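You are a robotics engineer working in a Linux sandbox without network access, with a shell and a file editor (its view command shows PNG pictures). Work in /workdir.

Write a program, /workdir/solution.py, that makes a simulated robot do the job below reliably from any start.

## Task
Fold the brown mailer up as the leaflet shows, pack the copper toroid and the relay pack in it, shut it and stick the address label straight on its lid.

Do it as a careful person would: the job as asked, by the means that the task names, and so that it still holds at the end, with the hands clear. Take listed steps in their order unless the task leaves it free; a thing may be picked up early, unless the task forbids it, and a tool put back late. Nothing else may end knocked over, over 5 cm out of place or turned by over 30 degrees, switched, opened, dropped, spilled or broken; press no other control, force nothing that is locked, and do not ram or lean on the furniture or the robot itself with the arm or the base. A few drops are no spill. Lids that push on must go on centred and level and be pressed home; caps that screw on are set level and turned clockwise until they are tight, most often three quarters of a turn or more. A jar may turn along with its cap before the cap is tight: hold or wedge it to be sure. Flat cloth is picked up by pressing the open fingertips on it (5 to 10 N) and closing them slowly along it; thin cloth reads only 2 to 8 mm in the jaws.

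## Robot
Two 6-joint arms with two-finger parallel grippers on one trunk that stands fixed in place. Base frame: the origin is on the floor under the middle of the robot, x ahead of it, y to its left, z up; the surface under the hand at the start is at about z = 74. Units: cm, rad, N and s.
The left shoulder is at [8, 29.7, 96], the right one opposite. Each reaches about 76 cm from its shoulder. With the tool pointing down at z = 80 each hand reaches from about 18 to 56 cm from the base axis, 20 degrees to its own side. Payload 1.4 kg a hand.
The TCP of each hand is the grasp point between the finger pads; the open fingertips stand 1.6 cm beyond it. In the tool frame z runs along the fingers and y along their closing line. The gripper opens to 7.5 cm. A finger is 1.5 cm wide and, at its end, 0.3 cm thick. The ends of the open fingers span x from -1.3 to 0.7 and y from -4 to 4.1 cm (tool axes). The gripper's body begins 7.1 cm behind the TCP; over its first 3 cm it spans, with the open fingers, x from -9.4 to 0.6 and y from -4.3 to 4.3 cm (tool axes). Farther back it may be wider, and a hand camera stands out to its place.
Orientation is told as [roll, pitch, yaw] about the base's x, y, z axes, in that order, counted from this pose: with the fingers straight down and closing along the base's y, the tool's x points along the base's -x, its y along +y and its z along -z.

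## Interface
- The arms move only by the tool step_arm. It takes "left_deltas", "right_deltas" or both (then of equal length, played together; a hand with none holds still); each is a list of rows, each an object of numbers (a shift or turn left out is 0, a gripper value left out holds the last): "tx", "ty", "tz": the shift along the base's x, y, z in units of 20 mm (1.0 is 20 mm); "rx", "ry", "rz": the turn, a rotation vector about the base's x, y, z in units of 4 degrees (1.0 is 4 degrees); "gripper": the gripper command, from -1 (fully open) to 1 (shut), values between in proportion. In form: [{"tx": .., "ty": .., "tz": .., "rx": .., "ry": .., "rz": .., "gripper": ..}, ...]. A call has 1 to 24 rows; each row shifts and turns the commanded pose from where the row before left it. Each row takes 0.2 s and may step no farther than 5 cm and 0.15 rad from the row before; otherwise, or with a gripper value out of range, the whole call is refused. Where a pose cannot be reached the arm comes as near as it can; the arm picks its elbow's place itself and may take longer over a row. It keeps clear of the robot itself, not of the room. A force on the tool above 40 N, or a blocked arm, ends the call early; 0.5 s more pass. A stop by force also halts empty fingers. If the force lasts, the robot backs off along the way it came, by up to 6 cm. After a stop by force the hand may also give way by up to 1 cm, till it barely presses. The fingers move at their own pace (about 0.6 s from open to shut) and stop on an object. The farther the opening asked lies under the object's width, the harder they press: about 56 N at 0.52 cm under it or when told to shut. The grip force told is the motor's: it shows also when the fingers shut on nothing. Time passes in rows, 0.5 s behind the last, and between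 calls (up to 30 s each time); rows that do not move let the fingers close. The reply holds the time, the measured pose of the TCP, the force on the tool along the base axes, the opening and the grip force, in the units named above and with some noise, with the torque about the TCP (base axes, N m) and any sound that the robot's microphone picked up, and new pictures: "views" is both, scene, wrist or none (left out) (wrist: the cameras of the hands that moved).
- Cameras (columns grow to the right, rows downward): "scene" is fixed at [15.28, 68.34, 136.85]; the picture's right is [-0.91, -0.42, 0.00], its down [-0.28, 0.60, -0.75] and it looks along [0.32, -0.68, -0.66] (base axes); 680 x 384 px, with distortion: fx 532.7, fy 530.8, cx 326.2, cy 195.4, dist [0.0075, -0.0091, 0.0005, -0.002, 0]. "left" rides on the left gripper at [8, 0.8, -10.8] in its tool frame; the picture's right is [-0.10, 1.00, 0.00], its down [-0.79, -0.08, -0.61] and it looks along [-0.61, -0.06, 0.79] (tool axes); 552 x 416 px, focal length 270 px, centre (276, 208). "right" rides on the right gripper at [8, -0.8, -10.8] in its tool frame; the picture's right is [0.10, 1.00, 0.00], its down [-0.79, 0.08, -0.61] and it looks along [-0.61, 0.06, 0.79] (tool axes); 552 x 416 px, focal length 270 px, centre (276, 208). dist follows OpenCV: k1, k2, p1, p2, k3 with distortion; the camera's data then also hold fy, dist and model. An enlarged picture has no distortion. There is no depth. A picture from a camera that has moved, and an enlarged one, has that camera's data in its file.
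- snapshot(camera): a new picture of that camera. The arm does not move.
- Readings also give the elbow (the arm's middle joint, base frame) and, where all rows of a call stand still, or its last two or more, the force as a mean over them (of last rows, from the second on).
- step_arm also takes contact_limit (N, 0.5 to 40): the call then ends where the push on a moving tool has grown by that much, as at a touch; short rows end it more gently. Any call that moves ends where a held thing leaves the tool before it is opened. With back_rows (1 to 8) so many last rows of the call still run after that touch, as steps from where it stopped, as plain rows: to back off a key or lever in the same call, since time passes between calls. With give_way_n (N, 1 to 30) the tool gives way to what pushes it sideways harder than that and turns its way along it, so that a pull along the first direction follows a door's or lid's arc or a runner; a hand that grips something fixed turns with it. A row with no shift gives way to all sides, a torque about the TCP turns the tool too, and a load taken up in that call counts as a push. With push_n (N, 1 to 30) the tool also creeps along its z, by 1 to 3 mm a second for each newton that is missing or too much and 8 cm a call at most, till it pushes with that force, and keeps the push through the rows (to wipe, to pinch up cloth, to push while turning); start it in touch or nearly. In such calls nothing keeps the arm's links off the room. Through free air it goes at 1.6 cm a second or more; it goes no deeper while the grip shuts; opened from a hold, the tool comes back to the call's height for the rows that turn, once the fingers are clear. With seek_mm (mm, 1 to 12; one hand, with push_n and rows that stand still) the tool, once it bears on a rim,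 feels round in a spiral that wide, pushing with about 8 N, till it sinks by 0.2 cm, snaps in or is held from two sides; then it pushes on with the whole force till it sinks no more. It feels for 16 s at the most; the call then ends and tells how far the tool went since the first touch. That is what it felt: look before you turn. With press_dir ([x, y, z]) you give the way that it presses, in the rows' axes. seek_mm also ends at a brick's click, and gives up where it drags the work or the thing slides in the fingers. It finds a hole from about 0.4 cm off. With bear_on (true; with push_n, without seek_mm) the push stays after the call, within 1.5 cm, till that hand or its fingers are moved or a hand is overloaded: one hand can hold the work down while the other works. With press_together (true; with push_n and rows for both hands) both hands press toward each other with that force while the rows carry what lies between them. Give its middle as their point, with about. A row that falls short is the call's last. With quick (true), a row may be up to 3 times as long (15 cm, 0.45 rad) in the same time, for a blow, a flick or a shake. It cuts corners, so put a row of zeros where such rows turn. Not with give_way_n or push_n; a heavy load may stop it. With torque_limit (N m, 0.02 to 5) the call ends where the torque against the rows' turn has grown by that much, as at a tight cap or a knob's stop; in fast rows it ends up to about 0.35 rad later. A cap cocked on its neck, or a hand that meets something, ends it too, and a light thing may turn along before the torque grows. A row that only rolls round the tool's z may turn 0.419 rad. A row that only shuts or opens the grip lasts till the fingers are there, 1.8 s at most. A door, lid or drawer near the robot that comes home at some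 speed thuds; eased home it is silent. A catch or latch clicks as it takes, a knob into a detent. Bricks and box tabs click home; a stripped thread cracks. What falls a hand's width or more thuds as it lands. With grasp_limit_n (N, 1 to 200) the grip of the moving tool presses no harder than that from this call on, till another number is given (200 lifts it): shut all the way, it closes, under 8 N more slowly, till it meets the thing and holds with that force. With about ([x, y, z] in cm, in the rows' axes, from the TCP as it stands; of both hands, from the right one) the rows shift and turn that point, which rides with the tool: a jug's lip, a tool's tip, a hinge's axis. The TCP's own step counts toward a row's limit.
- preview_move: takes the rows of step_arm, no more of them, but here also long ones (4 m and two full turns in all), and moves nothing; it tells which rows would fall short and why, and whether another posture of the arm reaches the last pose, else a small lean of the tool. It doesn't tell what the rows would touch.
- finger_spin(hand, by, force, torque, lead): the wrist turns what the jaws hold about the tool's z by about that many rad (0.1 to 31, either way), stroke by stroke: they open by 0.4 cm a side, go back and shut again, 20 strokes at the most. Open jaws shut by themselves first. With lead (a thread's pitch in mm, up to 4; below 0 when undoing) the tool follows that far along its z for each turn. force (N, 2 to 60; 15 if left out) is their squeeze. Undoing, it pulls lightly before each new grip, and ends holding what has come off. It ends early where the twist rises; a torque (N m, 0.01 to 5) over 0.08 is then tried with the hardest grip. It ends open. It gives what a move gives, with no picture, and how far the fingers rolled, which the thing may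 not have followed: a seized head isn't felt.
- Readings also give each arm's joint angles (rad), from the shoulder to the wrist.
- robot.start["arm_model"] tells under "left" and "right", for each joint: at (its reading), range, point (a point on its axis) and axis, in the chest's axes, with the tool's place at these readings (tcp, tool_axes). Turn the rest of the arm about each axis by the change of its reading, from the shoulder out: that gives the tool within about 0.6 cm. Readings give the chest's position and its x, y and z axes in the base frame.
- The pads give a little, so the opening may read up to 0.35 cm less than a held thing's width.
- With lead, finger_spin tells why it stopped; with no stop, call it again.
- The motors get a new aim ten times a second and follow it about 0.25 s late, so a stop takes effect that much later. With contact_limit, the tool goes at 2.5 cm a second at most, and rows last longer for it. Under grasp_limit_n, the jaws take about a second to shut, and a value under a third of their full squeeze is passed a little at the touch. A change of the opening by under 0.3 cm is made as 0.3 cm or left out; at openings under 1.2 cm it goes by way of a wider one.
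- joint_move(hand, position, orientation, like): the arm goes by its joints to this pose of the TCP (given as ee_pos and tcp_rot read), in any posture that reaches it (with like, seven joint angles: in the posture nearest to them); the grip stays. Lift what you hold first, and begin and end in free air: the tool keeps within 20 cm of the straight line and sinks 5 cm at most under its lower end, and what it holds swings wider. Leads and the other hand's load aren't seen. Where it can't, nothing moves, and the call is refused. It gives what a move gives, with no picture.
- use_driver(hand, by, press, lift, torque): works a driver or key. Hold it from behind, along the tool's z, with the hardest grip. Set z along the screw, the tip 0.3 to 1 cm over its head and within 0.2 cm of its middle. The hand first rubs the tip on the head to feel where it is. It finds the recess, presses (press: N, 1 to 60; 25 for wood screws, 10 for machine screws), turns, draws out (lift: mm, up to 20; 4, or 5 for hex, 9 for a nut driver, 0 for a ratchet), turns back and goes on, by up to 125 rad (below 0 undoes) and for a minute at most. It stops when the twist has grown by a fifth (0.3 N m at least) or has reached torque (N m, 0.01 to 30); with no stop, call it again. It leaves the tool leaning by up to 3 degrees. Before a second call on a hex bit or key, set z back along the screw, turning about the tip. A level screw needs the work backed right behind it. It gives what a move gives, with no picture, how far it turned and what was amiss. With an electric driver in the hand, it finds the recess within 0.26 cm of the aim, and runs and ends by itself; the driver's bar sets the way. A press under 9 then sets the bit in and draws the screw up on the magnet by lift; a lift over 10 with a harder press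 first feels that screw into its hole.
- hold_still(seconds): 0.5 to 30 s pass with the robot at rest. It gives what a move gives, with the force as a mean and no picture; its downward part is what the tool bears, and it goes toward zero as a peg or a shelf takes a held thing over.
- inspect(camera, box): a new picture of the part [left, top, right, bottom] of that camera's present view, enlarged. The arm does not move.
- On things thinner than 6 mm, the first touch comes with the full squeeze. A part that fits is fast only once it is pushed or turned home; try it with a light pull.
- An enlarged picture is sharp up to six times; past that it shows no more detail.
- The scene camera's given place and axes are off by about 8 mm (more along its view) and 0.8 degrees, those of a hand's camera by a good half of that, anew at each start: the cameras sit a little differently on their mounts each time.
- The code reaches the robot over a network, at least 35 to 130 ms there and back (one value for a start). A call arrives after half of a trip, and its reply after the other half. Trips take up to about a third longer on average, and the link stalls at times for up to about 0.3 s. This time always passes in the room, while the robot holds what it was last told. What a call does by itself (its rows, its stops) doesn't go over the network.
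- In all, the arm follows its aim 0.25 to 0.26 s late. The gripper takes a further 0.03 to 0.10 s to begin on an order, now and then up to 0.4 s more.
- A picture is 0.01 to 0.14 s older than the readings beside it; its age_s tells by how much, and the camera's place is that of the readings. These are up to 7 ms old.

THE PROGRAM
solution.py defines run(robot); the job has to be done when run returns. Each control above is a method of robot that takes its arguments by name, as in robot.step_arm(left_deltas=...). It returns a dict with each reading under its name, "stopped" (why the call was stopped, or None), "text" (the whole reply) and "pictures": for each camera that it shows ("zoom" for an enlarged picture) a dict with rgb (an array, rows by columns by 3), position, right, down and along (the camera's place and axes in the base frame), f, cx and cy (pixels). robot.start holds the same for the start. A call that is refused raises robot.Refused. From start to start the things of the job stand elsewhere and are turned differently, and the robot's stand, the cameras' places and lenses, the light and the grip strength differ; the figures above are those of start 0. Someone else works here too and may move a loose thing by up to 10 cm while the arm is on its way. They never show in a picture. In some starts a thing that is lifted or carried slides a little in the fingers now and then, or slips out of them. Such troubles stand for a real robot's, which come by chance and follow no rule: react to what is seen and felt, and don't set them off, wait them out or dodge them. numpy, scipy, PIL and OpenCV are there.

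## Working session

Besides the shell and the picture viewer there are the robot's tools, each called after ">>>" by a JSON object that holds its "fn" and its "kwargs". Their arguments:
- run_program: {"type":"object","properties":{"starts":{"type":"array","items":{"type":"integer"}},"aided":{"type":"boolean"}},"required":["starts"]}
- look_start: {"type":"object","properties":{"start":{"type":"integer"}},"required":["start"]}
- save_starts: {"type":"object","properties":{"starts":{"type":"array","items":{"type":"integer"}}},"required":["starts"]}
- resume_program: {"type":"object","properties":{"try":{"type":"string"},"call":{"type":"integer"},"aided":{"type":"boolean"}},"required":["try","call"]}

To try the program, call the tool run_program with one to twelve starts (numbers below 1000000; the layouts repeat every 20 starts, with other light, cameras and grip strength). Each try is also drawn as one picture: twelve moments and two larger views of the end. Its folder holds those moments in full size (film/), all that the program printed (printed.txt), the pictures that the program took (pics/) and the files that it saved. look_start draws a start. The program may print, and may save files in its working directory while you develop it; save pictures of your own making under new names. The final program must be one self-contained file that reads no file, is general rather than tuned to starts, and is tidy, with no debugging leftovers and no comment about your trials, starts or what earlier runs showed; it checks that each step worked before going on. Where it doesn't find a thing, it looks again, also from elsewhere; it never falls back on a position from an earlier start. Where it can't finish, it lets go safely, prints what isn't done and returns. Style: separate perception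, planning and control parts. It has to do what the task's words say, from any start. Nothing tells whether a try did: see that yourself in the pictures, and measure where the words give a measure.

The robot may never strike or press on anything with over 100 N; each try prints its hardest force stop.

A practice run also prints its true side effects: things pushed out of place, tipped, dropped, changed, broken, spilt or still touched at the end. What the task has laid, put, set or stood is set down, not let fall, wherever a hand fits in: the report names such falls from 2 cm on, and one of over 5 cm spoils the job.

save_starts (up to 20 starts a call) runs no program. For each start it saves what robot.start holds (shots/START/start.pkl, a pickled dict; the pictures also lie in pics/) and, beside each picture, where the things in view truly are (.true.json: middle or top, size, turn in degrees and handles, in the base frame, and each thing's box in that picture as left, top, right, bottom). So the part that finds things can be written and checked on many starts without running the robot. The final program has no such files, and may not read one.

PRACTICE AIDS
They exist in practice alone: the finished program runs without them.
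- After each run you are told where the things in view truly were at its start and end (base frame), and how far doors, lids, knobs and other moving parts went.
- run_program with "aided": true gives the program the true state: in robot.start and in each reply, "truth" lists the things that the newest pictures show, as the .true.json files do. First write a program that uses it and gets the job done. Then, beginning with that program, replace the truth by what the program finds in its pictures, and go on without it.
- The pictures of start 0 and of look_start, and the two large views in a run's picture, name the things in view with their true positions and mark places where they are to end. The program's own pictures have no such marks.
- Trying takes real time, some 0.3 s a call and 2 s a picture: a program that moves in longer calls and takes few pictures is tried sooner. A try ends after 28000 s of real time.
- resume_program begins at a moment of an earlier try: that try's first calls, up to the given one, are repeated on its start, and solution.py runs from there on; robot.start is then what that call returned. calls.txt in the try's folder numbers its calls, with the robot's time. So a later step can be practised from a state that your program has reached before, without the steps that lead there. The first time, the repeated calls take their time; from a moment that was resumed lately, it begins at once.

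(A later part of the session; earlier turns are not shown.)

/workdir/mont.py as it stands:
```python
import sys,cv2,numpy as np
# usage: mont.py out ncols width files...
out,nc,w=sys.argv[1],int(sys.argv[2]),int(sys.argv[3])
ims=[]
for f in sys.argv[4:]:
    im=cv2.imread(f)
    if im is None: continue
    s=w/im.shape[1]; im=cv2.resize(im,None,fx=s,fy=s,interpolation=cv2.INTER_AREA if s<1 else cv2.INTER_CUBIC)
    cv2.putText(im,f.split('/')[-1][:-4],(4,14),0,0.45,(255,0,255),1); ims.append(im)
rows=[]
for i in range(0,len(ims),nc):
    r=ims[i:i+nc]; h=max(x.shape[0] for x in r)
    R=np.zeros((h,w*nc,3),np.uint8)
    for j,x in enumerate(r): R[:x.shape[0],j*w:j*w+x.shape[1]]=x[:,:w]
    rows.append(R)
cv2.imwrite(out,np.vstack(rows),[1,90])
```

```bash
cd /workdir; python3 su.py 133; cat v/vj2.txt
```

```text
== 80 t561 real721 cpu117 | calibr@21 | cleari@47 | cleari@69 | cleari@92 | front@96 mv 14 | front@130 23 | front@147 81 | back@160 mv mv <<a move fell short>> | back@185 mv <<the fingers did not catch the edge>> | back@221 <<the fingers did not catch the edge>> | back@241 <<the fingers did not catch the edge>> | back@261 <<the fingers did not catch the edge>> | back@282 <<the fingers did not catch the edge>> | back@302 <<the fingers did not catch the edge>> | back@321 <<the fingers did not catch the edge>> | back@338 <<the fingers did not catch the edge>> | back@357 <<back: it did not work out in several tries>>
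== 81 t382 real440 cpu42 | calibr@20 | cleari@44 | cleari@69 | front@73 mv 0 mv <<the fingers did not catch the edge>> | front@125 <<the fingers did not catch the edge>> | front@144 | front@159 <<the fingers did not catch the edge>> | front@176 <<the fingers did not catch the edge>> | front@195 <<the fingers did not catch the edge>> | front@211 <<the fingers did not catch the edge>> | front@230 | front@249 13 | front@266 <<front: it did not work out in several tries>>
== 83 t332 real667 cpu191 | calibr@16 | cleari@42 | cleari@61 | front@65 0/84 | back@80 mv mv <<the mailer is not where it was>> | back@102 mv <<the mailer is not where it was>> | back@112 mv <<the mailer is not where it was>> | back@122 mv <<the mailer is not where it was>> | back@132 mv <<the mailer is not where it was>> | back@142 mv <<the mailer is not where it was>> | back@152 mv mv <<the mailer is not where it was>> | back@177 mv <<the mailer is not where it was>> | back@189 mv <<the mailer is not where it was>> | back@199 <<back: it did not work out in several tries>>
== 84 t438 real675 cpu128 | calibr@20 | cleari@48 | front@52 mv 3 | front@83 16 | front@99 81 | back@112 mv mv | back@171 mv | back@201 <<no clear way for the hands>> | back@208 <<no clear way for the hands>> | back@215 <<no clear way for the hands>> | back@222 <<no clear way for the hands>> | back@229 <<no clear way for the hands>> | back@236 <<no clear way for the hands>> | back@243 <<no clear way for the hands>> | back@250 <<back: it did not work out in several tries>>
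== 85 t964 real1175 cpu105 | calibr@36 | cleari@58 | cleari@83 | front@87 | front@106 | front@122 13 | front@141 <<out of the left arm's reach>> 22 | front@161 81 | back@174 mv | back@215 | back@232 | rbe@252 84 | lbe@278 87 | lfe@301 89 | rfe@318 86 | back@334 | rroll@352 <<the right wall's tab did not click>> | back@396 | rroll@413 <<the right wall's tab did not click>> | rroll@446 <<the right wall's tab did not click>> | rroll@480 mv <<the right wall's tab did not click>> | rroll@525 <<the right wall's tab did not click>> | rroll@557 <<rolling: it did not work out in several tries>>
== 86 t1048 real1229 cpu120 | calibr@16 | cleari@38 | cleari@63 | cleari@88 | front@92 <<the fingers did not catch the edge>> | front@111 mv <<the fingers did not catch the edge>> | front@145 | front@164 14 | front@182 23 | front@199 80 | back@212 | back@243 | back@263 mv | rbe@297 91 | lbe@321 86 | lfe@341 88 | rfe@361 87 | back@379 | rroll@398 <<the right wall's tab did not click>> | back@443 | rroll@460 <<the right wall's tab did not click>> | rroll@492 mv <<the right wall's tab did not click>> | rroll@539 <<the right wall's tab did not click>> | rroll@574 <<the right wall's tab did not click>> | rroll@609 <<rolling: it did not work out in several tries>>
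== 87 t602 real683 cpu82 | calibr@18 | cleari@42 | cleari@62 | cleari@81 | front@85 mv mv 3 | front@139 14 | front@156 23 | front@173 80 | back@186 mv <<the fingers did not catch the edge>> | back@221 <<the fingers did not catch the edge>> | back@242 <<the fingers did not catch the edge>> | back@262 <<the fingers did not catch the edge>> | back@281 <<the fingers did not catch the edge>> | back@300 <<the fingers did not catch the edge>> | back@319 <<the fingers did not catch the edge>> | back@340 <<the fingers did not catch the edge>> | back@361 <<the fingers did not catch the edge>> | back@380 <<back: it did not work out in several tries>>
== 91 t1392 real1559 cpu175 | calibr@21 | cleari@49 | cleari@75 | front@79 mv mv | front@125 | front@142 <<a move fell short>> | front@160 mv 13 | front@193 23 | front@213 80 | back@226 <<the fingers did not catch the edge>> | back@246 | back@279 <<the fingers did not catch the edge>> | back@300 <<the fingers did not catch the edge>> | back@321 | back@353 mv | back@385 mv <<the mailer is not where it was>> | back@411 mv | rbe@444 86 | lbe@470 86 | lfe@496 89 | rfe@514 88 | back@530 | rroll@546 <<a move fell short>> | back@584 | rroll@600 mv <<the right wall's tab did not click>> | rroll@656 <<the right wall's tab did not click>> | rroll@698 <<the right wall's tab did not click>> | rroll@742 <<the right wall's tab did not click>> | rroll@785 <<rolling: it did not work out in several tries>>
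== 95 t1296 real1649 cpu359 | calibr@18 | cleari@44 | cleari@64 | cleari@89 | front@93 5 | front@112 15 | front@132 23 | front@152 80 | back@165 <<the fingers did not catch the edge>> | back@186 | back@217 | back@234 | rbe@254 95 | lbe@278 87 | lfe@298 88 | rfe@318 88 | back@336 | rroll@353 | rroll@388 | relay@421 <<the relay pack slipped from the fingers>> | conten@443 | relay@449 | conten@485 | copper@491 | conten@516 | rg@522 89 | lg@542 mv 90 | tuck@577 57 | lid@598 52 | lid@640 <<there is no room for the hands>> 52 | lid@647 <<there is no room for the hands>> 52 | lid@654 <<there is no room for the hands>> 52 | lid@661 <<there is no room for the hands>> 52 | lid@668 <<lid: it did not work out in several tries>>
== 97 t1028 real1137 cpu123 | calibr@18 | cleari@46 | cleari@70 | front@74 <<the fingers did not catch the edge>> | front@90 13 | front@109 22 | front@126 16 | front@139 81 | back@152 mv <<the fingers did not catch the edge>> | back@186 | back@215 | back@234 | rbe@254 87 | lbe@277 89 | lfe@299 88 | rfe@318 87 | back@336 | rroll@354 | rroll@385 mv | relay@432 <<the fingers missed the relay pack>> | conten@448 | relay@454 | conten@487 | copper@493 | conten@519 | rg@525 <<the mailer is not where it was>> | rg@540 <<the mailer is not where it was>> | rg@558 <<the mailer is not where it was>> | rg@574 <<the mailer is not where it was>> | rg@591 <<the mailer is not where it was>> | rg@607 <<right wing: it did not work out in several tries>>
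== 99 t1156 real1266 cpu140 | calibr@18 | cleari@46 | cleari@68 | cleari@86 | front@90 mv <<the fingers did not catch the edge>> | front@120 <<the fingers did not catch the edge>> | front@139 3 | front@158 <<a move fell short>> 3 | front@177 <<the fingers did not catch the edge>> 3 | front@196 14 | front@213 23 | front@231 80 | back@244 mv | back@287 mv | back@319 mv | rbe@351 90 | lbe@377 88 | lfe@397 86 | rfe@415 88 | back@434 | rroll@452 | rroll@484 mv | relay@533 | conten@557 | copper@563 | conten@584 | rg@590 mv <<the mailer is not where it was>> | rg@621 <<the mailer is not where it was>> | rg@639 <<the mailer is not where it was>> | rg@656 <<the mailer is not where it was>> | rg@674 <<the mailer is not where it was>> | rg@692 <<right wing: it did not work out in several tries>>
== 114 t811 real927 cpu88 | calibr@16 | cleari@42 | cleari@59 | front@63 14 | front@82 23 | front@100 80 | back@113 | back@138 | back@156 | rbe@176 90 | lbe@201 89 | lfe@222 88 | rfe@240 88 | back@257 | rroll@274 | rroll@310 | relay@340 | conten@360 | copper@366 | conten@391 | rg@397 <<the mailer is not where it was>> | rg@414 <<the mailer is not where it was>> | rg@430 <<the mailer is not where it was>> | rg@446 <<the mailer is not where it was>> | rg@461 <<the mailer is not where it was>> | rg@478 <<right wing: it did not work out in several tries>>
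128_start41 L1 [36. -10. 124.] park cl S[37  -4 -160] S[38  0 -92] pinch fold lift t l rbe lbe lfe rfe roll roll pack rl pack cl rw lw t shut S[38 -3 -83] peelr DONE 12s
128_start46 L6 [40. -19. -123.] park rl park cl pinch fold C[38  0 -92] lift t l rbe lbe lfe rfe roll roll pack rl pack cl rw lw t C[38 -9 -88] shut (21s) peelr DONE 39s
128_start47 L7 [38. -14. 35.] park rl park cl S[37  6 -40] pinch fold C[36  6 -92] lift t l rbe lbe lfe C[38  0 -92] rfe roll C[38  6 -92] roll pack rl pack cl C[38  3 -92] rw lw t shut peelr DONE 62s
128_start48 L8 [39.  -0. -115.] park rl pinch fold C[38 -6 -92] lift t l C[38 -27 -92] rbe lbe C[38 -6 -92] lfe rfe roll roll pack rl pack cl rw lw t shut peelr DONE 38s
128_start49 L9 [26. -1. -97.] park rl park cl S[36 -15 -92] pinch fold C[33 -6 -92] lift C[38  6 -92] t l rbe lbe lfe rfe roll roll pack rl pack cl rw lw t C[38  3 -96] shut (26s) peelr DONE 65s
128_start51 L11 [20. -0. -96.] park cl S[33  3 -92] pinch fold lift t l C[38  3 -92] rbe lbe lfe rfe roll roll pack rl pack cl rw lw t C[38 -9 -83] shut (137s) S[39  0 -83] peelr DONE 196s
128_start52 L12 [23. -9. -88.] park rl park cl S[34  9 -91] pinch (25s) fold lift C[38  0 -92] t C[38  0 -88] l rbe lbe lfe rfe roll roll pack rl pack cl rw lw t shut peelr DONE 52s
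128_start53 L13 [28. -6. -88.] park rl park cl S[38  9 -92] pinch fold lift t l rbe lbe lfe C[38  3 -92] rfe roll C[38  9 -92] roll pack rl pack cl C[38  3 -92] rw lw t shut peelr DONE 41s
Traceback (most recent call last):
  File "/workdir/vj.py", line 58, in <module>
    virtual(*[int(x) if x.isdigit() else x for x in a.split(':')])
    ~~~~~~~^^^^^^^^^^^^^^^^^^^^^^^^^^^^^^^^^^^^^^^^^^^^^^^^^^^^^^^
  File "/workdir/vj.py", line 5, in virtual
    if n is None: n=int(re.search(r'TASK clearing call (\d+)',open('runs/%s/out.txt'%tr).read())[1])
                        ~~~~~~~~~~~~~~~~~~~~~~~~~~~~~~~~~~~~~~~~~~~~~~~~~~~~~~~~~~~~~~~~~~~~~~~~^^^
TypeError: 'NoneType' object is not subscriptable
```

```bash
cd /workdir && cat src/45_watching.py src/22_tracking.py
```

```text
# ---------------------------------------------------------------- control: looking

ITEMS = (RELAY, TOROID)


class Watcher:
    """Takes the cameras to where they are needed, and keeps track of where things are."""

    def __init__(self, rig):
        self.rig, self.belief, self.room, self.arms = rig, rig.belief, rig.room, rig.arms
        self.scene = Picture(rig.robot.start["pictures"]["scene"], "scene")
        self.places, self.label, self.locked = {}, None, set()

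    @property
    def table(self):
        return self.room.things["table"]

    def note_item(self, item, frame):
        self.places[item], self.room.things[item.name] = frame, item.block(frame)

    def forget_item(self, item):
        self.places.pop(item, None)
        self.room.things.pop(item.name, None)

    def note_label(self, frame):
        self.label, self.room.things["feeder"] = frame, feeder_block(frame)

    def pictures(self, *hands):
        for hand in hands:
            self.belief.hand_moved(hand)
        return [self.rig.picture(hand) for hand in hands]

    def close_up(self, source, points):
        """An enlarged picture of the part of a camera's view that holds these points, or None if they are outside it."""
        view = self.scene if source == "scene" else self.rig.wrap_picture(self.rig.robot.start["pictures"][source], source)
        self.belief.place_camera(view)
        pixels = view.project(points)
        half = view.size / 2 * np.clip((np.ptp(pixels, axis=0) / view.size).max(), 0.17, 1)
        middle = (pixels.min(0) + pixels.max(0)) / 2
        if np.any(np.abs(middle - view.size / 2) > view.size / 2):
            return None
        middle = np.clip(middle, half, view.size - half)
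        return self.rig.picture(source, np.r_[middle - half, middle + half])

    def tour(self, shift):
        """Pictures of the whole table from both hands."""
        pictures = []
        for poses in survey_poses(shift):
            self.rig.travel(dict.fromkeys(HANDS, 0), **poses)
            pictures += self.pictures(*HANDS)
        return pictures

    def on_table(self, point):
        return self.table.edge < point[0] < 80 and abs(point[1]) < 55

    def find_mounts(self):
        """Learns where each camera sits on its hand from the fingertips, as two close-ups with different grounds show them."""
        seen = {hand: [] for hand in HANDS}
        for poses in itertools.chain(survey_poses(4), survey_poses(0), [{hand: rest_pose(hand) for hand in HANDS}]):
            self.rig.travel(dict.fromkeys(seen, OPEN), **poses)
            for hand in list(seen):
                arm = self.arms[hand]
                mount = find_fingertips(self.rig.picture(hand, [156, 115, 396, 245]), arm.mount) if arm.opening > OPEN - 0.1 else None
                if mount is not None and any(gap(mount, other)[0] < 0.12 for other in seen[hand]):
                    arm.mount = mount
                    del seen[hand]
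                elif mount is not None:
                    seen[hand].append(mount)
            if not seen:
                break

    def survey(self):
        """Finds the flat blank, the table's bounds, the items and the label."""
        for shift in (0, 4, 2, 6):
            self.belief.forget()
            self.room.things.clear()
            seen = self.tour(shift)
            pictures = [self.rig.picture("scene")] + seen
            if not fit_blank(self.belief, pictures):
                continue
            self.room.things["table"] = Table(seen, self.belief.box)
            label, frames = find_label(seen, self.table.edge), [item.find(pictures, self.on_table) for item in ITEMS]
            if any(frame is None for frame in frames + [label]) or out_of_place(self.belief, seen, self.table):
                continue
            self.note_label(label)
            for item, frame in zip(ITEMS, frames):
                self.note_item(item, frame)
            self.table.clear(np.min([thing.distance(TABLE_GRID) for thing in self.room.without("table").things.values()], 0) < 3)
            return
        raise Trouble("the things of the job were not all found")

    def calibrate(self):
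        """Learns the arms' errors from varied views of the flat blank."""
        middle = np.clip(self.belief.box[:3, 3], [34, -8, TABLE_Z], [42, 8, TABLE_Z])
        for hand in HANDS:
            for tool in calibration_poses(self.room, hand, middle):
                self.visit(hand, tool)
                self.look(hand)

    def look(self, *hands):
        """Refines the mailer's pose from where these hands are."""
        pictures, before = self.pictures(*hands), self.belief.copy()
        fit_mailer(self.belief, pictures)
        if out_of_place(self.belief, pictures, self.table):
            self.belief.take_over(before)
            raise Trouble("the mailer is not where it was")

    def overview(self):
        """Pictures of the whole mailer: from both hands, and from the scene camera if it has it in view."""
        self.rig.travel(dict.fromkeys(HANDS, 0), **vantages(self.room, self.belief.box, self.belief.angles))
        points = apply(self.belief.box, mailer_points(self.belief.angles))
        scene = self.close_up("scene", np.vstack([points + 5 * way for way in (X, -X, Y, -Y, Z)]))
        return self.pictures(*HANDS) + ([] if scene is None else [scene])

    def observe(self, hinges=()):
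        """Measures the mailer anew, when these of its hinges may have come to any angle."""
        free = [name for name in HINGES if name not in self.locked]
        self.belief.loosen([self.belief.hinge(name) for name in free], rad(1.5))
        self.belief.nudged(0.15, 0.7)
        pictures, before = self.overview(), self.belief.copy()
        reassess(self.belief, pictures, [name for name in free if name in hinges])
        flat = all(angle < rad(30) for angle in before.angles.values())
        for search in ([], free, free):
            if not out_of_place(self.belief, pictures[:2], self.table):
                break
            self.belief.take_over(before)
            self.belief.nudged(1, 4)
            if flat and search and (frame := find_blank(pictures := self.tour(0))) is not None:
                self.belief.put(frame, 2, 6)
            relocate(self.belief, pictures[:2])
            pictures = self.overview()
            reassess(self.belief, pictures, [name for name in free if name in hinges or name in search])
        if out_of_place(self.belief, pictures[:2], self.table):
            raise Trouble("the mailer was not found again")
        for item, place in list(self.places.items()):
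            frame = item.find(pictures, lambda point: np.linalg.norm(point - place[:3, 3]) < 13)
            if frame is not None and gap(frame, place)[0] > 2:
                self.note_item(item, frame)

    def sight_item(self, item, hand):
        """Whether a hand's camera shows an item near its noted place; notes the new one."""
        place = self.places[item][:3, 3]
        frame = item.find(self.pictures(hand), lambda point: np.linalg.norm(point - place) < 13)
        if frame is not None:
            self.note_item(item, frame)
        return frame is not None

    def search_item(self, item):
        """Looks all over the table for an item."""
        self.forget_item(item)
        for shift in (0, 4):
            frame = item.find(self.tour(shift) + [self.rig.picture("scene")], self.on_table)
            if frame is not None:
                return self.note_item(item, frame)
        raise Trouble(f"the {item.name} was not found")

    def vantage(self, hand, frame, bearings, elevations, distances):
        """A pose from which a hand sees a frame's origin; the bearings count from its x."""
        card = apply(self.belief.box, mailer_points(self.belief.angles))
        return vantage(self.room, hand, frame[:3, 3], yaw_of(frame) + rad(np.array(bearings)), elevations, distances, card)

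    def visit(self, hand, tool):
        self.rig.travel({hand: 0}, **{hand: tool, OTHER[hand]: rest_pose(OTHER[hand])})

    def over_lid(self, hand):
        return self.vantage(hand, self.belief.box @ LABEL_PLACE, 90 - SIDES[hand] * vec(90, 105, 75, 120, 140), (50, 42, 58), (26, 30))

    def visit_any(self, vantage):
        """Takes the hand that has the more room for it to its vantage; returns that hand."""
        tools = {hand: vantage(hand) for hand in HANDS}
        hand = max(HANDS, key=lambda hand: min(1.4, self.room.leeway(hand, self.room.postures(hand, tools[hand], OPEN))))
        self.visit(hand, tools[hand])
        return hand

    def contents(self):
        """The items that are seen to lie in the open mailer."""
        hand = self.visit_any(lambda hand: self.vantage(hand, self.belief.box, SIDES[hand] * vec(20, 0, 40, 60, 90) - 90, (72, 66, 60), (30, 27)))
        picture, = self.pictures(hand)
        return [item for item in ITEMS if item.lies_in(picture, self.belief.box)]

    def label_on_lid(self):
        hand = self.visit_any(self.over_lid)
        self.look(hand)
        label = self.sight_label(hand, self.belief.box @ LABEL_PLACE)
        if label is None:
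            raise Trouble("the label is not on the lid")
        return label

    def sight_label(self, hand, frame, ranging=False, least=0.6):
        """The label's pose as a hand's camera shows it near a frame, or None if less than a share of its outline is seen."""
        picture = self.close_up(hand, apply(frame, 2 * LABEL_HALF * np.array([X, -X, Y, -Y])))
        found, share = (None, 0) if picture is None else fit_label(picture, frame, ranging)
        return found if share > least else None

    def find_label_again(self):
        """Measures the label on its feeder from nearby; if it is not there, looks all over the table."""
        for shift in (None, 0, 4):
            label = self.label if shift is None else find_label(self.tour(shift), self.table.edge)
            if label is not None:
                self.note_label(label)
                self.visit("right", self.vantage("right", label, (-90, -65, -115, -40, -140, 0, 180), (55, 65, 45), (25, 29)))
                label = self.sight_label("right", label)
                if label is not None:
                    return self.note_label(label)
        raise Trouble("the label was not found")
# ---------------------------------------------------------------- perception: the mailer's edges


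class Outline:
    """Points along the edges of the mailer's panels."""

    def __init__(self, spacing=0.4):
        points, outward, panel = [], [], []
        for index, (_, _, _, corners) in enumerate(PANELS.values()):
            for a, b in zip(corners, np.roll(corners, -1, 0)):
                count = max(1, int(np.linalg.norm(b - a) / spacing))
                points += [a + (b - a) * (i + 0.5) / count for i in range(count)]
                outward += [np.cross(unit(b - a), Z)] * count
                panel += [index] * count
        self.points, self.outward, self.panel = np.array(points), np.array(outward), np.array(panel)
        self.carries = np.array([[name in family(hinge) for hinge in HINGES] for name in PANEL_NAMES])


OUTLINE = Outline()


class Model:
    """The mailer at a pose and a set of hinge angles."""

    def __init__(self, box, angles):
        local = panel_poses(angles)
        self.poses = np.array([box @ local[name] for name in PANEL_NAMES])
        own = self.poses[OUTLINE.panel]
        self.points = np.einsum("nij,nj->ni", own[:, :3, :3], OUTLINE.points) + own[:, :3, 3]
        self.outward, self.faces = np.einsum("nij,nj->ni", own[:, :3, :3], OUTLINE.outward), own[:, :3, 2]

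    def first_hit(self, eye, rays):
        """For each ray, the depth at which it first meets a panel (inf for none), and that panel's normal."""
        nearest, normals = np.full(len(rays), np.inf), np.zeros_like(rays)
        for t, (_, _, _, corners) in zip(self.poses, PANELS.values()):
            start, way = (eye - t[:3, 3]) @ t[:3, :3], rays @ t[:3, :3]
            depth = (CARD / 2 - start[2]) / np.where(np.abs(way[:, 2]) < 1e-9, 1e-9, way[:, 2])
            spots = (start + depth[:, None] * way)[:, :2]
            near = np.flatnonzero((depth > 0) & (depth < nearest)
                                  & np.all((spots > corners.min(0)[:2]) & (spots < corners.max(0)[:2]), 1))
            hit = near[inside_polygon(corners, spots[near])] if len(near) else near
            nearest[hit], normals[hit] = depth[hit], t[:3, 2]
        return nearest, normals

    def jacobian(self, belief, chosen, gradients):
        """Rows for residuals with these gradients at some outline points, over the mailer's part of the state."""
        points = self.points[chosen]
        rows = np.zeros((len(points), len(belief.mean)))
        rows[:, belief.part["box"]] = np.c_[gradients, np.cross(points - self.poses[0, :3, 3], gradients)]
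        for j, name in enumerate(HINGES):
            _, pivot, axis, _ = PANELS[name]
            t = self.poses[j + 1]
            lever = np.cross(points - apply(t, pivot), gradients) @ (t[:3, :3] @ axis)
            rows[:, belief.hinge(name)] = lever * OUTLINE.carries[OUTLINE.panel[chosen], j]
        return rows


class Edges:
    """The outline points that a picture should show as an edge, with their pixels and outward normals there."""

    def __init__(self, picture, model, among=slice(None)):
        self.picture, self.model, eye = picture, model, picture.pose[:3, 3]
        chosen = np.arange(len(model.points))[among]
        depth = apply(inv(picture.pose), model.points[chosen])[:, 2]
        pixels = picture.project(model.points[chosen])
        chosen, depth, pixels = (a[(depth > 3) & np.all((pixels > 3) & (pixels < picture.size - 4), 1)] for a in (chosen, depth, pixels))
        points, outward, faces = model.points[chosen], model.outward[chosen], model.faces[chosen]
        tangents = picture.project(points + 0.05 * np.cross(faces, outward)) - pixels
        normals = tangents[:, ::-1] * [1, -1] / (np.linalg.norm(tangents, axis=1, keepdims=True) + 1e-9)
        normals *= np.sign(np.sum(normals * (picture.project(points + 0.05 * outward) - pixels), 1))[:, None]
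        scale = picture.f / depth
        probes = pixels + normals * scale[:, None] * vec(0, 0.1, 0.5)[:, None, None]
        hits, behind = model.first_hit(eye, picture.rays(probes.reshape(-1, 2)))
        hits, behind = hits.reshape(3, -1), behind.reshape(3, -1, 3)
        skyline = np.isinf(hits[1:]).all(0)
        stands_out = (hits[1] > depth + 1) | (np.abs(np.sum(behind[2] * faces, 1)) < 0.85)
        keep = skyline | ((hits[0] > depth - 0.3) & (hits[2] > depth - 1) & np.isfinite(hits[2]) & stands_out)
        self.chosen, self.pixels, self.normals, self.scale, self.skyline = (a[keep] for a in (chosen, pixels, normals, scale, skyline))

    def across(self, image, offsets, border=0.0):
        """An image's values at these offsets (pixels) along each normal."""
        if not len(self.chosen):
            return np.zeros((0, np.shape(offsets)[-1]))
        return sample(image.astype(np.float32), self.pixels[:, None] + self.normals[:, None] * offsets[..., None], border)

    def strengths(self, reach):
        """Offsets, and at each how clear an edge the picture has there (1 is barely clear), where it is not hidden."""
        picture, offsets = self.picture, np.arange(-reach - 2, reach + 2.1, 0.5)
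        warmth, light = self.across(picture.warmth, offsets, np.nan), self.across(np.log(picture.colours.light), offsets, np.nan)
        hidden = self.across(picture.colours.hidden, offsets, 1.0) > 0
        cooler = np.nan_to_num(warmth[:, :-4] - warmth[:, 4:]) * (warmth[:, 4:] < 0.3) / 0.07
        shaded = np.nan_to_num(np.abs(light[:, :-4] - light[:, 4:])) * (np.minimum(warmth[:, :-4], warmth[:, 4:]) > 0.36) / 0.12
        clear = ~(hidden[:, :-4] | hidden[:, 4:])
        return offsets[2:-2], np.where(self.skyline[:, None], cooler, np.minimum(shaded, 5)) * clear, clear[:, clear.shape[1] // 2]

    def matches(self, reach):
        """For the points with a clear edge within reach: their places in these arrays, and that edge's offset."""
        offsets, strengths, seen = self.strengths(reach)
        rows = np.arange(len(strengths))
        best = np.clip(np.argmax(strengths * np.exp(-0.5 * (offsets / reach) ** 2), 1), 2, len(offsets) - 3)
        near = np.maximum(np.stack([strengths[rows, best + k] for k in range(-2, 3)], 1), 0)
        good = np.flatnonzero((strengths[rows, best] > 1) & seen & (self.skyline | (reach <= 12)))
        return good, (offsets[best] + 0.5 * (near @ np.arange(-2, 3)) / (near.sum(1) + 1e-9))[good]

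    def support(self):
        """Evidence for the edges being where they are drawn, less that of the table showing inside them."""
        offsets, strengths, seen = self.strengths(3)
        found = np.clip(strengths * np.exp(-0.5 * (offsets / 3) ** 2) / 1.5, 0, 1).max(1, initial=0)
        bare = self.across(self.picture.colours.pale, -0.3 * self.scale[:, None])[:, 0] * self.skyline
        beyond = self.across(self.picture.colours.pale, 0.4 * self.scale[:, None])[:, 0]
        return np.sum((found - np.where(self.skyline & (beyond == 0), 0.1, 0.35) - bare) * seen)

    def contradictions(self, table):
        """How many probes beside the silhouette show table for card or card for table, and how many tell either."""
        colours, sides = self.picture.colours, self.scale[:, None] * [-0.6, 1.2]
        pale, brown = self.across(colours.pale, sides) > 0.5, self.across(colours.brown, sides) > 0.5
        outside = np.isinf(self.model.first_hit(self.picture.pose[:3, 3], self.picture.rays(self.pixels + self.normals * sides[:, 1:]))[0])
        inside = np.isfinite(self.model.first_hit(self.picture.pose[:3, 3], self.picture.rays(self.pixels + self.normals * sides[:, :1]))[0])
        ground = self.picture.on_level(self.pixels + self.normals * sides[:, 1:], TABLE_Z)
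        telling = (inside & outside & self.skyline & table.shows_bare(ground) & (self.picture.rays(self.pixels)[:, 2] < 0) & (pale | brown).all(1))
        return vec(np.sum(telling & (pale[:, 0] | brown[:, 1])), np.sum(telling))


def fit_mailer(belief, pictures, reaches=(20, 12, 8, 5, 3, 3)):
    """Updates the belief from these pictures; returns the number of edge points that agree."""
    prior, precision = belief.mean.copy(), np.linalg.inv(belief.cov)
    for reach in reaches:
        model, rows, misses, trust = Model(belief.box, belief.angles), [], [], []
        for picture in pictures:
            camera, pivot = belief.place_camera(picture)
            edges = Edges(picture, model)
            good, offsets = edges.matches(reach)
            chosen = edges.chosen[good]
            gradients = picture.gradients(model.points[chosen], edges.normals[good])
            rows.append(model.jacobian(belief, chosen, gradients)
                        - np.c_[gradients, np.cross(model.points[chosen] - pivot, gradients)] @ camera)
            misses.append(offsets)
            trust.append(np.where(edges.skyline[good], 1, 0.15) * min(1.0, (14 / np.median(np.r_[edges.scale, 1])) ** 2))
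        rows, misses, trust = np.vstack(rows), np.concatenate(misses), np.concatenate(trust)
        step, sigma = np.zeros_like(prior), max(reach / 4, 0.8)
        for width in (reach / 2, reach / 4, reach / 5, reach / 5):
            weights = trust / (1 + ((misses - rows @ step) / width) ** 2) / sigma ** 2
            information = precision + rows.T @ (rows * weights[:, None])
            step = np.linalg.solve(information, rows.T @ (weights * misses) + precision @ (prior - belief.mean))
        belief.mean = belief.mean + step
    belief.cov = np.linalg.inv(information)
    for picture in pictures:
        belief.place_camera(picture)
    return int(np.sum(np.abs(misses - rows @ step) < 1))


def fit_blank(belief, pictures):
    """Whether these pictures show the flat blank; fits the belief to them, one after the other."""
    frame = find_blank(pictures)
    if frame is not None:
        belief.put(frame, 2.5, 10)
        for picture in pictures:
            for hand in HANDS:
                belief.hand_moved(hand)
            fit_mailer(belief, [picture], (40, 28, 18, 12, 8, 5, 3, 3))
        for picture in pictures:
            belief.place_camera(picture)
    return frame is not None


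def search_hinge(belief, pictures, name):
    """Sets a hinge's angle to the one that these pictures bear out best, with a slight liking for the expected one."""
    expected, (_, pivot, axis, _) = belief.angles[name], PANELS[name]
    carried = OUTLINE.carries[OUTLINE.panel, HINGES.index(name)] & (np.linalg.norm(np.cross(OUTLINE.points - pivot, axis), axis=1) > 0.4)

    def score(angle):
        model = Model(belief.box, {**belief.angles, name: angle})
        return sum(Edges(picture, model, carried).support() for picture in pictures) - 4 * min(1.0, abs(angle - expected) / rad(30))

    step = 2 if len(family(name)) > 2 else 3
    belief.expect(name, deg(max(rad(np.arange(-6, 116, step)), key=score)), 3)


def reassess(belief, pictures, hinges):
    """Fits the mailer to the pictures when these hinges may stand at any angle."""
    trial = belief.copy()
    fit_mailer(trial, pictures)
    for name in hinges:
        search_hinge(trial, pictures, name)
        belief.expect(name, deg(trial.angles[name]), 3)
    fit_mailer(belief, pictures)


def relocate(belief, pictures, span=13.0):
    """Moves the mailer to where the pictures show card within its silhouette and table around it, if that is elsewhere."""
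    box, model = belief.box, Model(belief.box, belief.angles)
    shifts = np.arange(-span, span + 0.1, 1.0)
    frames = np.array([box @ level(x, y, yaw, 0) for yaw in rad(np.arange(-45, 46, 5)) for x in shifts for y in shifts] + [box])
    scores = np.zeros(len(frames))
    for picture in pictures:
        edges = Edges(picture, model)
        evidence = np.float32(picture.colours.brown * 1.0 - picture.colours.pale)
        pixels, normals, scale = (a[edges.skyline][::3] for a in (edges.pixels, edges.normals, edges.scale))
        for beyond in (-0.8, 0.8, 2.0) if len(pixels) else ():
            points = picture.pose[:3, 3] + picture.rays(pixels + normals * beyond * scale[:, None]) * (picture.f / scale)[:, None]
            moved = apply(inv(box), points) @ np.swapaxes(frames[:, :3, :3], 1, 2) + frames[:, None, :3, 3]
            scores += sample(evidence, picture.project(moved)).sum(1) * (1 if beyond < 0 else -0.5)
    best = frames[np.argmax(scores)]
    if scores[-1] < 0.8 * scores.max():
        belief.put(best, 1.0, 4)


def out_of_place(belief, pictures, table):
    """Whether these pictures contradict the mailer's believed silhouette."""
    model = Model(belief.box, belief.angles)
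    against, telling = sum(Edges(picture, model).contradictions(table) for picture in pictures)
    return against > 8 + 0.4 * telling
```

```bash
cd /workdir && cat o.sh; W=200 ./o.sh 133_start114 "TASK relay" | head -50
```

```text
#!/bin/bash
# usage: o.sh try [from-pattern]
f=runs/$1/out.txt
if [ -n "$2" ]; then sed -n "/$2/,\$p" $f; else cat $f; fi | sed -E 's/ (lt|li|rt|ri)=[0-9]+\/[0-9]+(!!)?//g' | cut -c1-${W:-170}
TASK relay pack call 340 t 614 real 733 cpu 67
  item relay pack True [34.7 35.1 -0.7] [34.9, 35.1, 74.8] 179.0
     taken[348] l tip [-32.8  -3.6   0.4] w 4.15 f [1.2, -0.6, 3.1]  
  look[351] box [ 39.5   2.2 -87.6] err [-0.5 -0.1  0.4]
     set down[354] l tip [-2.8  0.9  1. ] w 4.15 f [-7.3, 4.7, 4.5]  
  obs[360] box [ 39.1   2.2 -87.3] err [-0.5 -0.1 -0.3]
TASK contents call 360 t 647 real 759 cpu 69
  contents ['relay pack'] [(array([-3.24,  1.65,  1.1 ]), 0), (array([-23.65,  10.52,   0.81]), 0)]
  obs[366] box [ 39.1   2.2 -87.2] err [-0.5 -0.1 -0.2]
TASK copper toroid call 366 t 653 real 765 cpu 70
  item copper toroid True [48.2 26.1  0. ] [48.5, 26.3, 74.8] 20.0
     taken[375] l tip [-23.5  10.2   0.4] w 4.47 f [-5.5, -0.7, 2.2]  
  look[378] box [ 39.1   2.2 -87.2] err [-0.5 -0.1 -0.2]
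     set down[385] l tip [4.3 1.  1.2] w 4.44 f [-5.7, 4.9, 2.4]  
  obs[391] box [ 38.6   2.4 -87.7] err [-0.5 -0.1  0.3]
TASK contents call 391 t 692 real 800 cpu 72
  contents ['relay pack', 'copper toroid'] [(array([-3.18,  1.65,  1.1 ]), 0), (array([3.83, 1.67, 1.1 ]), 0)]
  obs[397] box [ 38.6   2.4 -87.7] err [-0.5 -0.1  0.3]
TASK right wing call 397 t 698 real 806 cpu 73
  look[400] box [ 38.6   2.4 -87.7] err [-0.5 -0.1  0.3]
  look[404] box [ 38.6   2.4 -87.7] err [-0.4  0.  -0.7] tuck=-6/1!!
right wing: the mailer is not where it was
     trouble: tuck=-6 lid=-3 ['fold_wing', 'swing', 'take_hold', '<lambda>', '_', 'look']
  obs[414] box [ 38.5   2.2 -87.3] err [-0.5 -0.2 -0.3]
TASK right wing call 414 t 721 real 832 cpu 76
  look[418] box [ 38.5   2.2 -87.3] err [-0.5 -0.2 -0.3]
  look[420] box [ 38.5   2.2 -87.3] err [-0.5  0.  -1.3] tuck=-6/0!!
right wing: the mailer is not where it was
     trouble: tuck=-7 lid=-4 ['fold_wing', 'swing', 'take_hold', '<lambda>', '_', 'look']
  obs[430] box [ 38.5   2.1 -86. ] err [-0.5 -0.2  0. ]
TASK right wing call 430 t 744 real 853 cpu 79
  look[433] box [ 38.5   2.1 -86. ] err [-0.5 -0.2  0. ]
  look[436] box [ 38.5   2.1 -86. ] err [-0.7  0.  -1. ] tuck=-7/0!!
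right wing: the mailer is not where it was
     trouble: tuck=-7 lid=-3 ['fold_wing', 'swing', 'take_hold', '<lambda>', '_', 'look']
  obs[446] box [ 38.6   2.  -84.6] err [-0.6 -0.1  0.4]
TASK right wing call 446 t 766 real 882 cpu 82
  look[449] box [ 38.6   2.  -84.6] err [-0.6 -0.1  0.4]
  look[451] box [ 38.6   2.  -84.6] err [-0.6 -0.1 -0.6] tuck=-7/0!!
right wing: the mailer is not where it was
     trouble: tuck=-7 lid=-3 ['fold_wing', 'swing', 'take_hold', '<lambda>', '_', 'look']
  obs[461] box [ 38.6   2.  -83.9] err [-0.6 -0.1  0.1]
TASK right wing call 461 t 788 real 903 cpu 85
  look[465] box [ 38.6   2.  -83.9] err [-0.6 -0.1  0.1]
  look[468] box [ 38.6   2.  -83.9] err [-0.7  0.  -0.9] lid=-4/-1 tuck=-6/0!!
right wing: the mailer is not where it was
     trouble: tuck=-6 lid=-4 ['fold_wing', 'swing', 'take_hold', '<lambda>', '_', 'look']
  obs[478] box [ 38.7   1.8 -82.8] err [-0.6 -0.2  0.2]
TASK right wing call 478 t 811 real 927 cpu 88
Not done: right wing: it did not work out in several tries
```

```bash
cd /workdir && ls runs/133_start114/ | grep "40[0-9]"; python3 mont.py v/a.jpg 2 620 runs/133_start114/s400_look*.jpg runs/133_start114/s404_look*.jpg runs/133_start114/s405_trouble.jpg; sed -n '/^def wing_swings/,/^def tuck_swings/p' src/36_pushes.py
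```

```text
k400_look.pkl
k404_look.pkl
s400_look_left.jpg
s404_look_right.jpg
s405_trouble.jpg
def wing_swings(side, angles):
    """The ways to crease a wing while the other hand holds the lid upright, with the tuck bent out of the way."""
    name, held = side + " wing", {**angles, "tuck": angles["tuck"] - rad(11)}
    for end in (152, 148, 143):
        course = [(88, angle) for angle in (deg(angles[name]), 75, end, 92)]
        for slant in (35, 32):
            yield swing(side, name, held, (11.7 * SIDES[side], 15.3), across(side, slant), course,
                        tuck_grips(OTHER[side], angles, leaned(held, 88)))


def tuck_swings(angles):
```

View /workdir/v/a.jpg

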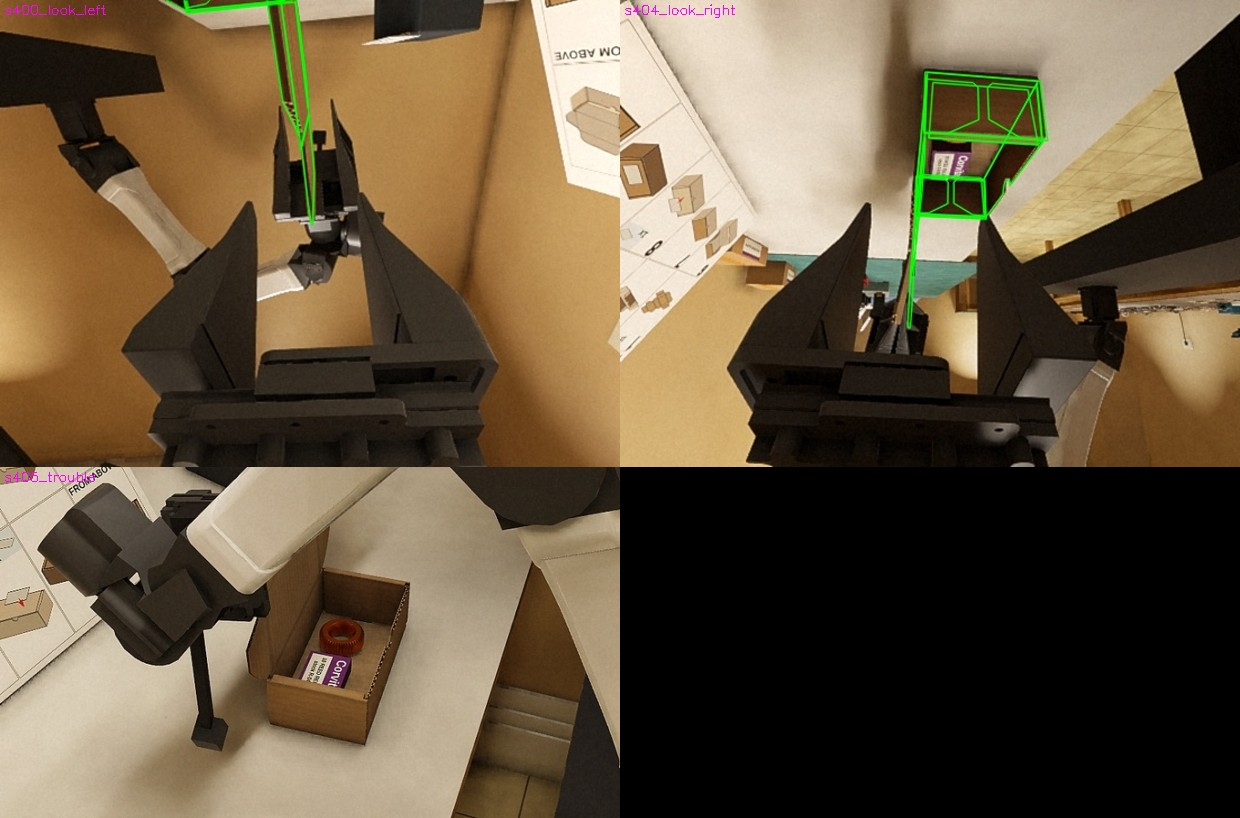

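```bash
cd /workdir && cat an25.py; sed -n '/^class Colours/,/^class Picture/p' src/20_belief.py; sed -n '/^class Picture/,/^def error_basis/p' src/20_belief.py | head -70
```

```text
exec(open('an0.py').read())
def pics_of(path):
    D=pickle.load(open(path,'rb')); out=[]
    for d in D['pics']:
        p=Picture.__new__(Picture); p.__dict__.update(d); p.smooth=cv2.GaussianBlur(p.rgb.astype(np.float32),(0,0),0.7)+4; p.warmth=1-p.smooth[...,2]/p.smooth[...,0]; out.append(p)
    B=Belief(); B.mean,B.cov=D['mean'].copy(),D['cov'].copy()
    return out,B,D['truth']
class Colours:
    """Masks of a picture's colours, judged against the pale table."""

    def __init__(self, picture):
        rgb = picture.smooth
        bright = rgb.max(2)
        pale = (picture.warmth < 0.3) & (bright > 0.6 * np.percentile(bright, 95))
        ground = np.median(rgb[pale], 0) if pale.mean() > 0.02 else np.percentile(bright, 95) * vec(1, 0.95, 0.87)
        red, green, blue = np.moveaxis(rgb / ground, -1, 0)
        self.light = green
        self.dark = np.maximum(red, blue) < 0.42
        self.hidden = cv2.dilate(np.uint8((bright < 85) & (blue > 0.66 * red)), np.ones((5, 5)))
        self.pale = (np.abs(np.log(blue / red)) < 0.2) & (green > 0.55)
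        self.card = (blue < 0.75 * red) & (red < 1.4 * green) & (red > green) & (red > 0.45)
        self.brown = (blue < 0.66 * red) & (red < 1.6 * green)
        self.copper = (red > 1.55 * green) & (blue < 0.8 * green + 0.04) & (red > 0.25)
        self.purple = (red > 1.12 * green + 0.03) & (blue > 1.1 * green + 0.03)


def sample(image, pixels, border=0.0):
    pixels = pixels.astype(np.float32)
    return cv2.remap(image, pixels[..., 0], pixels[..., 1], cv2.INTER_LINEAR, borderValue=[border] * 3)


def twisted(t, twist):
    """A pose shifted, and turned about its own origin, along the base's axes."""
    return pose(t[:3, 3] + twist[:3], rot(twist[3:]) @ t[:3, :3])


def gravity_torques(tool, points, axes):
    """Rough torque (N m) that the links' weight puts on each joint."""
    centres = [points[0], (points[1] + points[2]) / 2, (points[2] + points[3]) / 2, points[4], points[5],
               apply(tool, [-4.4, 0, -10])]
    weights = vec(0, 1.4, 1.0, 0.45, 0.4, 0.7) * 0.0981
    return vec(*[np.cross(weights[j:] @ (np.array(centres[j:]) - points[j]), -Z) @ axes[j] for j in range(6)])


def error_basis(kinematics, q, drive):
    """Twists of the true tool against the read one, a column for each unknown of unit variance:
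    joint offsets, the tool's seat, sag, play (drive: each joint's last direction) and the arm's footing."""
    tool, points, axes = kinematics.chain(q)
    joints = np.vstack([np.cross(axes, tool[:3, 3] - points).T, axes.T]) * rad(1)
    seat = np.kron(np.diag([0.4, rad(1.5)]), tool[:3, :3])
    sag = joints * gravity_torques(tool, points, axes) * vec(0, 0.1, 0.1, 1, 1, 0)
    shift = np.eye(6, 3) * 0.3
    lean = np.vstack([np.cross(np.eye(3), tool[:3, 3] - points[0]).T, np.eye(3)]) * rad(0.6)
    return np.hstack([joints * 1.5, seat, sag[:, 1:5], joints * drive * 0.15, shift, lean])


class Belief:
    """Gaussian estimate of both arms' errors, the scene camera's error and the mailer's state."""

    SIZES = {"left": 28, "right": 28, "left jitter": 6, "right jitter": 6, "scene": 6, "box": 6,
             "hinges": len(HINGES)}
    JITTER = np.r_[[0.06] * 3, [rad(0.17)] * 3]

    def __init__(self):
        ends = np.cumsum(list(self.SIZES.values()))
        self.part = {name: np.arange(end - size, end) for (name, size), end in zip(self.SIZES.items(), ends)}
        self.forget()

    def forget(self):
        self.mean = np.zeros(sum(self.SIZES.values()))
        self.cov = np.eye(len(self.mean))
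        self.reset("scene", 0, np.r_[[0.9] * 3, [rad(0.8)] * 3])
        self.reset("hinges", 0, 2e-3)
        for hand in HANDS:
            self.hand_moved(hand)

    def reset(self, part, mean, sigma):
        index = self.part[part] if isinstance(part, str) else np.atleast_1d(part)
        self.mean[index] = mean
        self.cov[index, :] = self.cov[:, index] = 0
        self.cov[index, index] = np.square(sigma)

    def loosen(self, part, sigma):
        index = self.part[part] if isinstance(part, str) else np.atleast_1d(part)
        self.cov[index, index] += np.square(sigma)

    def hand_moved(self, hand):
        self.reset(hand + " jitter", 0, self.JITTER)

    def nudged(self, shift, turn):
        """Notes that the mailer may have slid by so many cm and degrees."""
        self.loosen("box", [shift, shift, 0, 0, 0, rad(turn)])

    def hinge(self, name):
        return self.part["hinges"][HINGES.index(name)]

    def put(self, frame, shift, turn):
        """Takes the mailer to lie on the table in this frame, within so many cm and degrees."""
        self.reset("box", np.r_[frame[:2, 3], TABLE_Z, 0, 0, yaw_of(frame)], [shift, shift, 0.02, 1e-3, 1e-3, rad(turn)])

    def expect(self, name, angle, sigma):
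        self.reset(self.hinge(name), rad(angle), rad(sigma))

    @property
    def box(self):
        state = self.mean[self.part["box"]]
        return pose(state[:3], rot(np.r_[state[3:5], 0]) @ rot(Z * state[5]))

    @property
    def angles(self):
        return dict(zip(HINGES, self.mean[self.part["hinges"]]))

    def arm_error(self, hand, basis):
        return basis @ self.mean[self.part[hand]] + self.mean[self.part[hand + " jitter"]]

    def place_camera(self, picture):
        """Sets the picture's true pose; returns its twist's Jacobian and the point that it turns about."""
        jacobian = np.zeros((6, len(self.mean)))
        if picture.source == "scene":
            picture.pose = twisted(picture.read, self.mean[self.part["scene"]])
            jacobian[:, self.part["scene"]] = np.eye(6)
            return jacobian, picture.pose[:3, 3]
        tool = twisted(picture.tool, self.arm_error(picture.source, picture.basis))
        picture.pose = tool @ picture.mount
        jacobian[:, self.part[picture.source]] = picture.basis
        jacobian[:, self.part[picture.source + " jitter"]] = np.eye(6)
        return jacobian, tool[:3, 3]

    def take_over(self, other):
        self.mean, self.cov = other.mean.copy(), other.cov.copy()

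    def copy(self):
        other = Belief()
        other.take_over(self)
        return other


def find_fingertips(picture, mount):
    """The camera's mount, shifted so that the open fingertips lie where a close-up shows them; or None."""
    corners = np.array([[0.55, s * 3.87, TIP - 0.02] for s in (-1, 1)])
    found, width = [], int(picture.size[0]) // 2
    for left in (0, width):
        bright = picture.smooth[:, left:left + width].max(2)
        finger, ground = np.percentile(bright, 3), np.percentile(bright[:len(bright) // 2], 50)
        labels = cv2.connectedComponents(cv2.morphologyEx(np.uint8(bright < 0.6 * finger + 0.4 * ground), cv2.MORPH_OPEN, disc(2)))[1]
        counts = np.bincount(labels[-1])[1:]
        if not counts.any():
            return None
        rows, columns = np.nonzero(labels == 1 + np.argmax(counts))
        found.append(vec(left + columns[rows < rows.min() + 0.005 * picture.f].mean(), rows.min() - 0.5))

    def misses(shift):
        picture.pose = pose(shift) @ mount
        return np.r_[(picture.project(corners) - found).ravel(), shift]

    fit = least_squares(misses, np.zeros(3))
    return pose(fit.x) @ mount if np.linalg.norm(fit.x) < 2.8 and np.abs(fit.fun[:4]).max() < 0.015 * picture.f else None
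class Picture:
    """An undistorted picture with its pinhole model and the pose that the robot reads for it."""

    def __init__(self, data, source):
        self.source = source
        self.f, self.centre = data["f"], vec(data["cx"] - 0.5, data["cy"] - 0.5)
        self.rgb = np.ascontiguousarray(data["rgb"])
        if np.any(data.get("dist", 0)):
            matrix = lambda fy: np.array([[self.f, 0, self.centre[0]], [0, fy, self.centre[1]], [0, 0, 1]])
            self.rgb = cv2.undistort(self.rgb, matrix(data["fy"]), np.array(data["dist"]), None, matrix(self.f))
        axes = np.array([data["right"], data["down"], data["along"]]).T
        self.read = pose(data["position"], Rotation.from_matrix(axes).as_matrix())
        self.pose = self.read
        self.size = vec(*self.rgb.shape[1::-1])
        self.smooth = cv2.GaussianBlur(self.rgb.astype(np.float32), (0, 0), 0.7) + 4
        self.warmth = 1 - self.smooth[..., 2] / self.smooth[..., 0]

    def colours(self):
        return Colours(self)

    def project(self, points):
        local = apply(inv(self.pose), points)
        return local[..., :2] / np.maximum(local[..., 2:], 1e-3) * self.f + self.centre

    def rays(self, pixels):
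        flat = (np.asarray(pixels, float) - self.centre) / self.f
        return np.concatenate([flat, np.ones_like(flat[..., :1])], -1) @ self.pose[:3, :3].T

    def on_level(self, pixels, height):
        """Where the rays of these pixels meet a level plane."""
        rays = self.rays(pixels)
        return self.pose[:3, 3] + rays * (height - self.pose[2, 3]) / rays[..., 2:]

    def gradients(self, points, normals):
        """How the pixel of each point moves along its normal as the point moves in the room."""
        local = apply(inv(self.pose), points)
        along = -np.sum(normals * local[:, :2], 1) / local[:, 2]
        return (np.c_[normals, along] * self.f / local[:, 2:]) @ self.pose[:3, :3].T


def disc(radius):
    return cv2.getStructuringElement(cv2.MORPH_ELLIPSE, (2 * int(round(radius)) + 1,) * 2)


class Colours:
    """Masks of a picture's colours, judged against the pale table."""

    def __init__(self, picture):
        rgb = picture.smooth
        bright = rgb.max(2)
        pale = (picture.warmth < 0.3) & (bright > 0.6 * np.percentile(bright, 95))
        ground = np.median(rgb[pale], 0) if pale.mean() > 0.02 else np.percentile(bright, 95) * vec(1, 0.95, 0.87)
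        red, green, blue = np.moveaxis(rgb / ground, -1, 0)
        self.light = green
        self.dark = np.maximum(red, blue) < 0.42
        self.hidden = cv2.dilate(np.uint8((bright < 85) & (blue > 0.66 * red)), np.ones((5, 5)))
        self.pale = (np.abs(np.log(blue / red)) < 0.2) & (green > 0.55)
        self.card = (blue < 0.75 * red) & (red < 1.4 * green) & (red > green) & (red > 0.45)
        self.brown = (blue < 0.66 * red) & (red < 1.6 * green)
        self.copper = (red > 1.55 * green) & (blue < 0.8 * green + 0.04) & (red > 0.25)
        self.purple = (red > 1.12 * green + 0.03) & (blue > 1.1 * green + 0.03)


def sample(image, pixels, border=0.0):
    pixels = pixels.astype(np.float32)
    return cv2.remap(image, pixels[..., 0], pixels[..., 1], cv2.INTER_LINEAR, borderValue=[border] * 3)


def twisted(t, twist):
```

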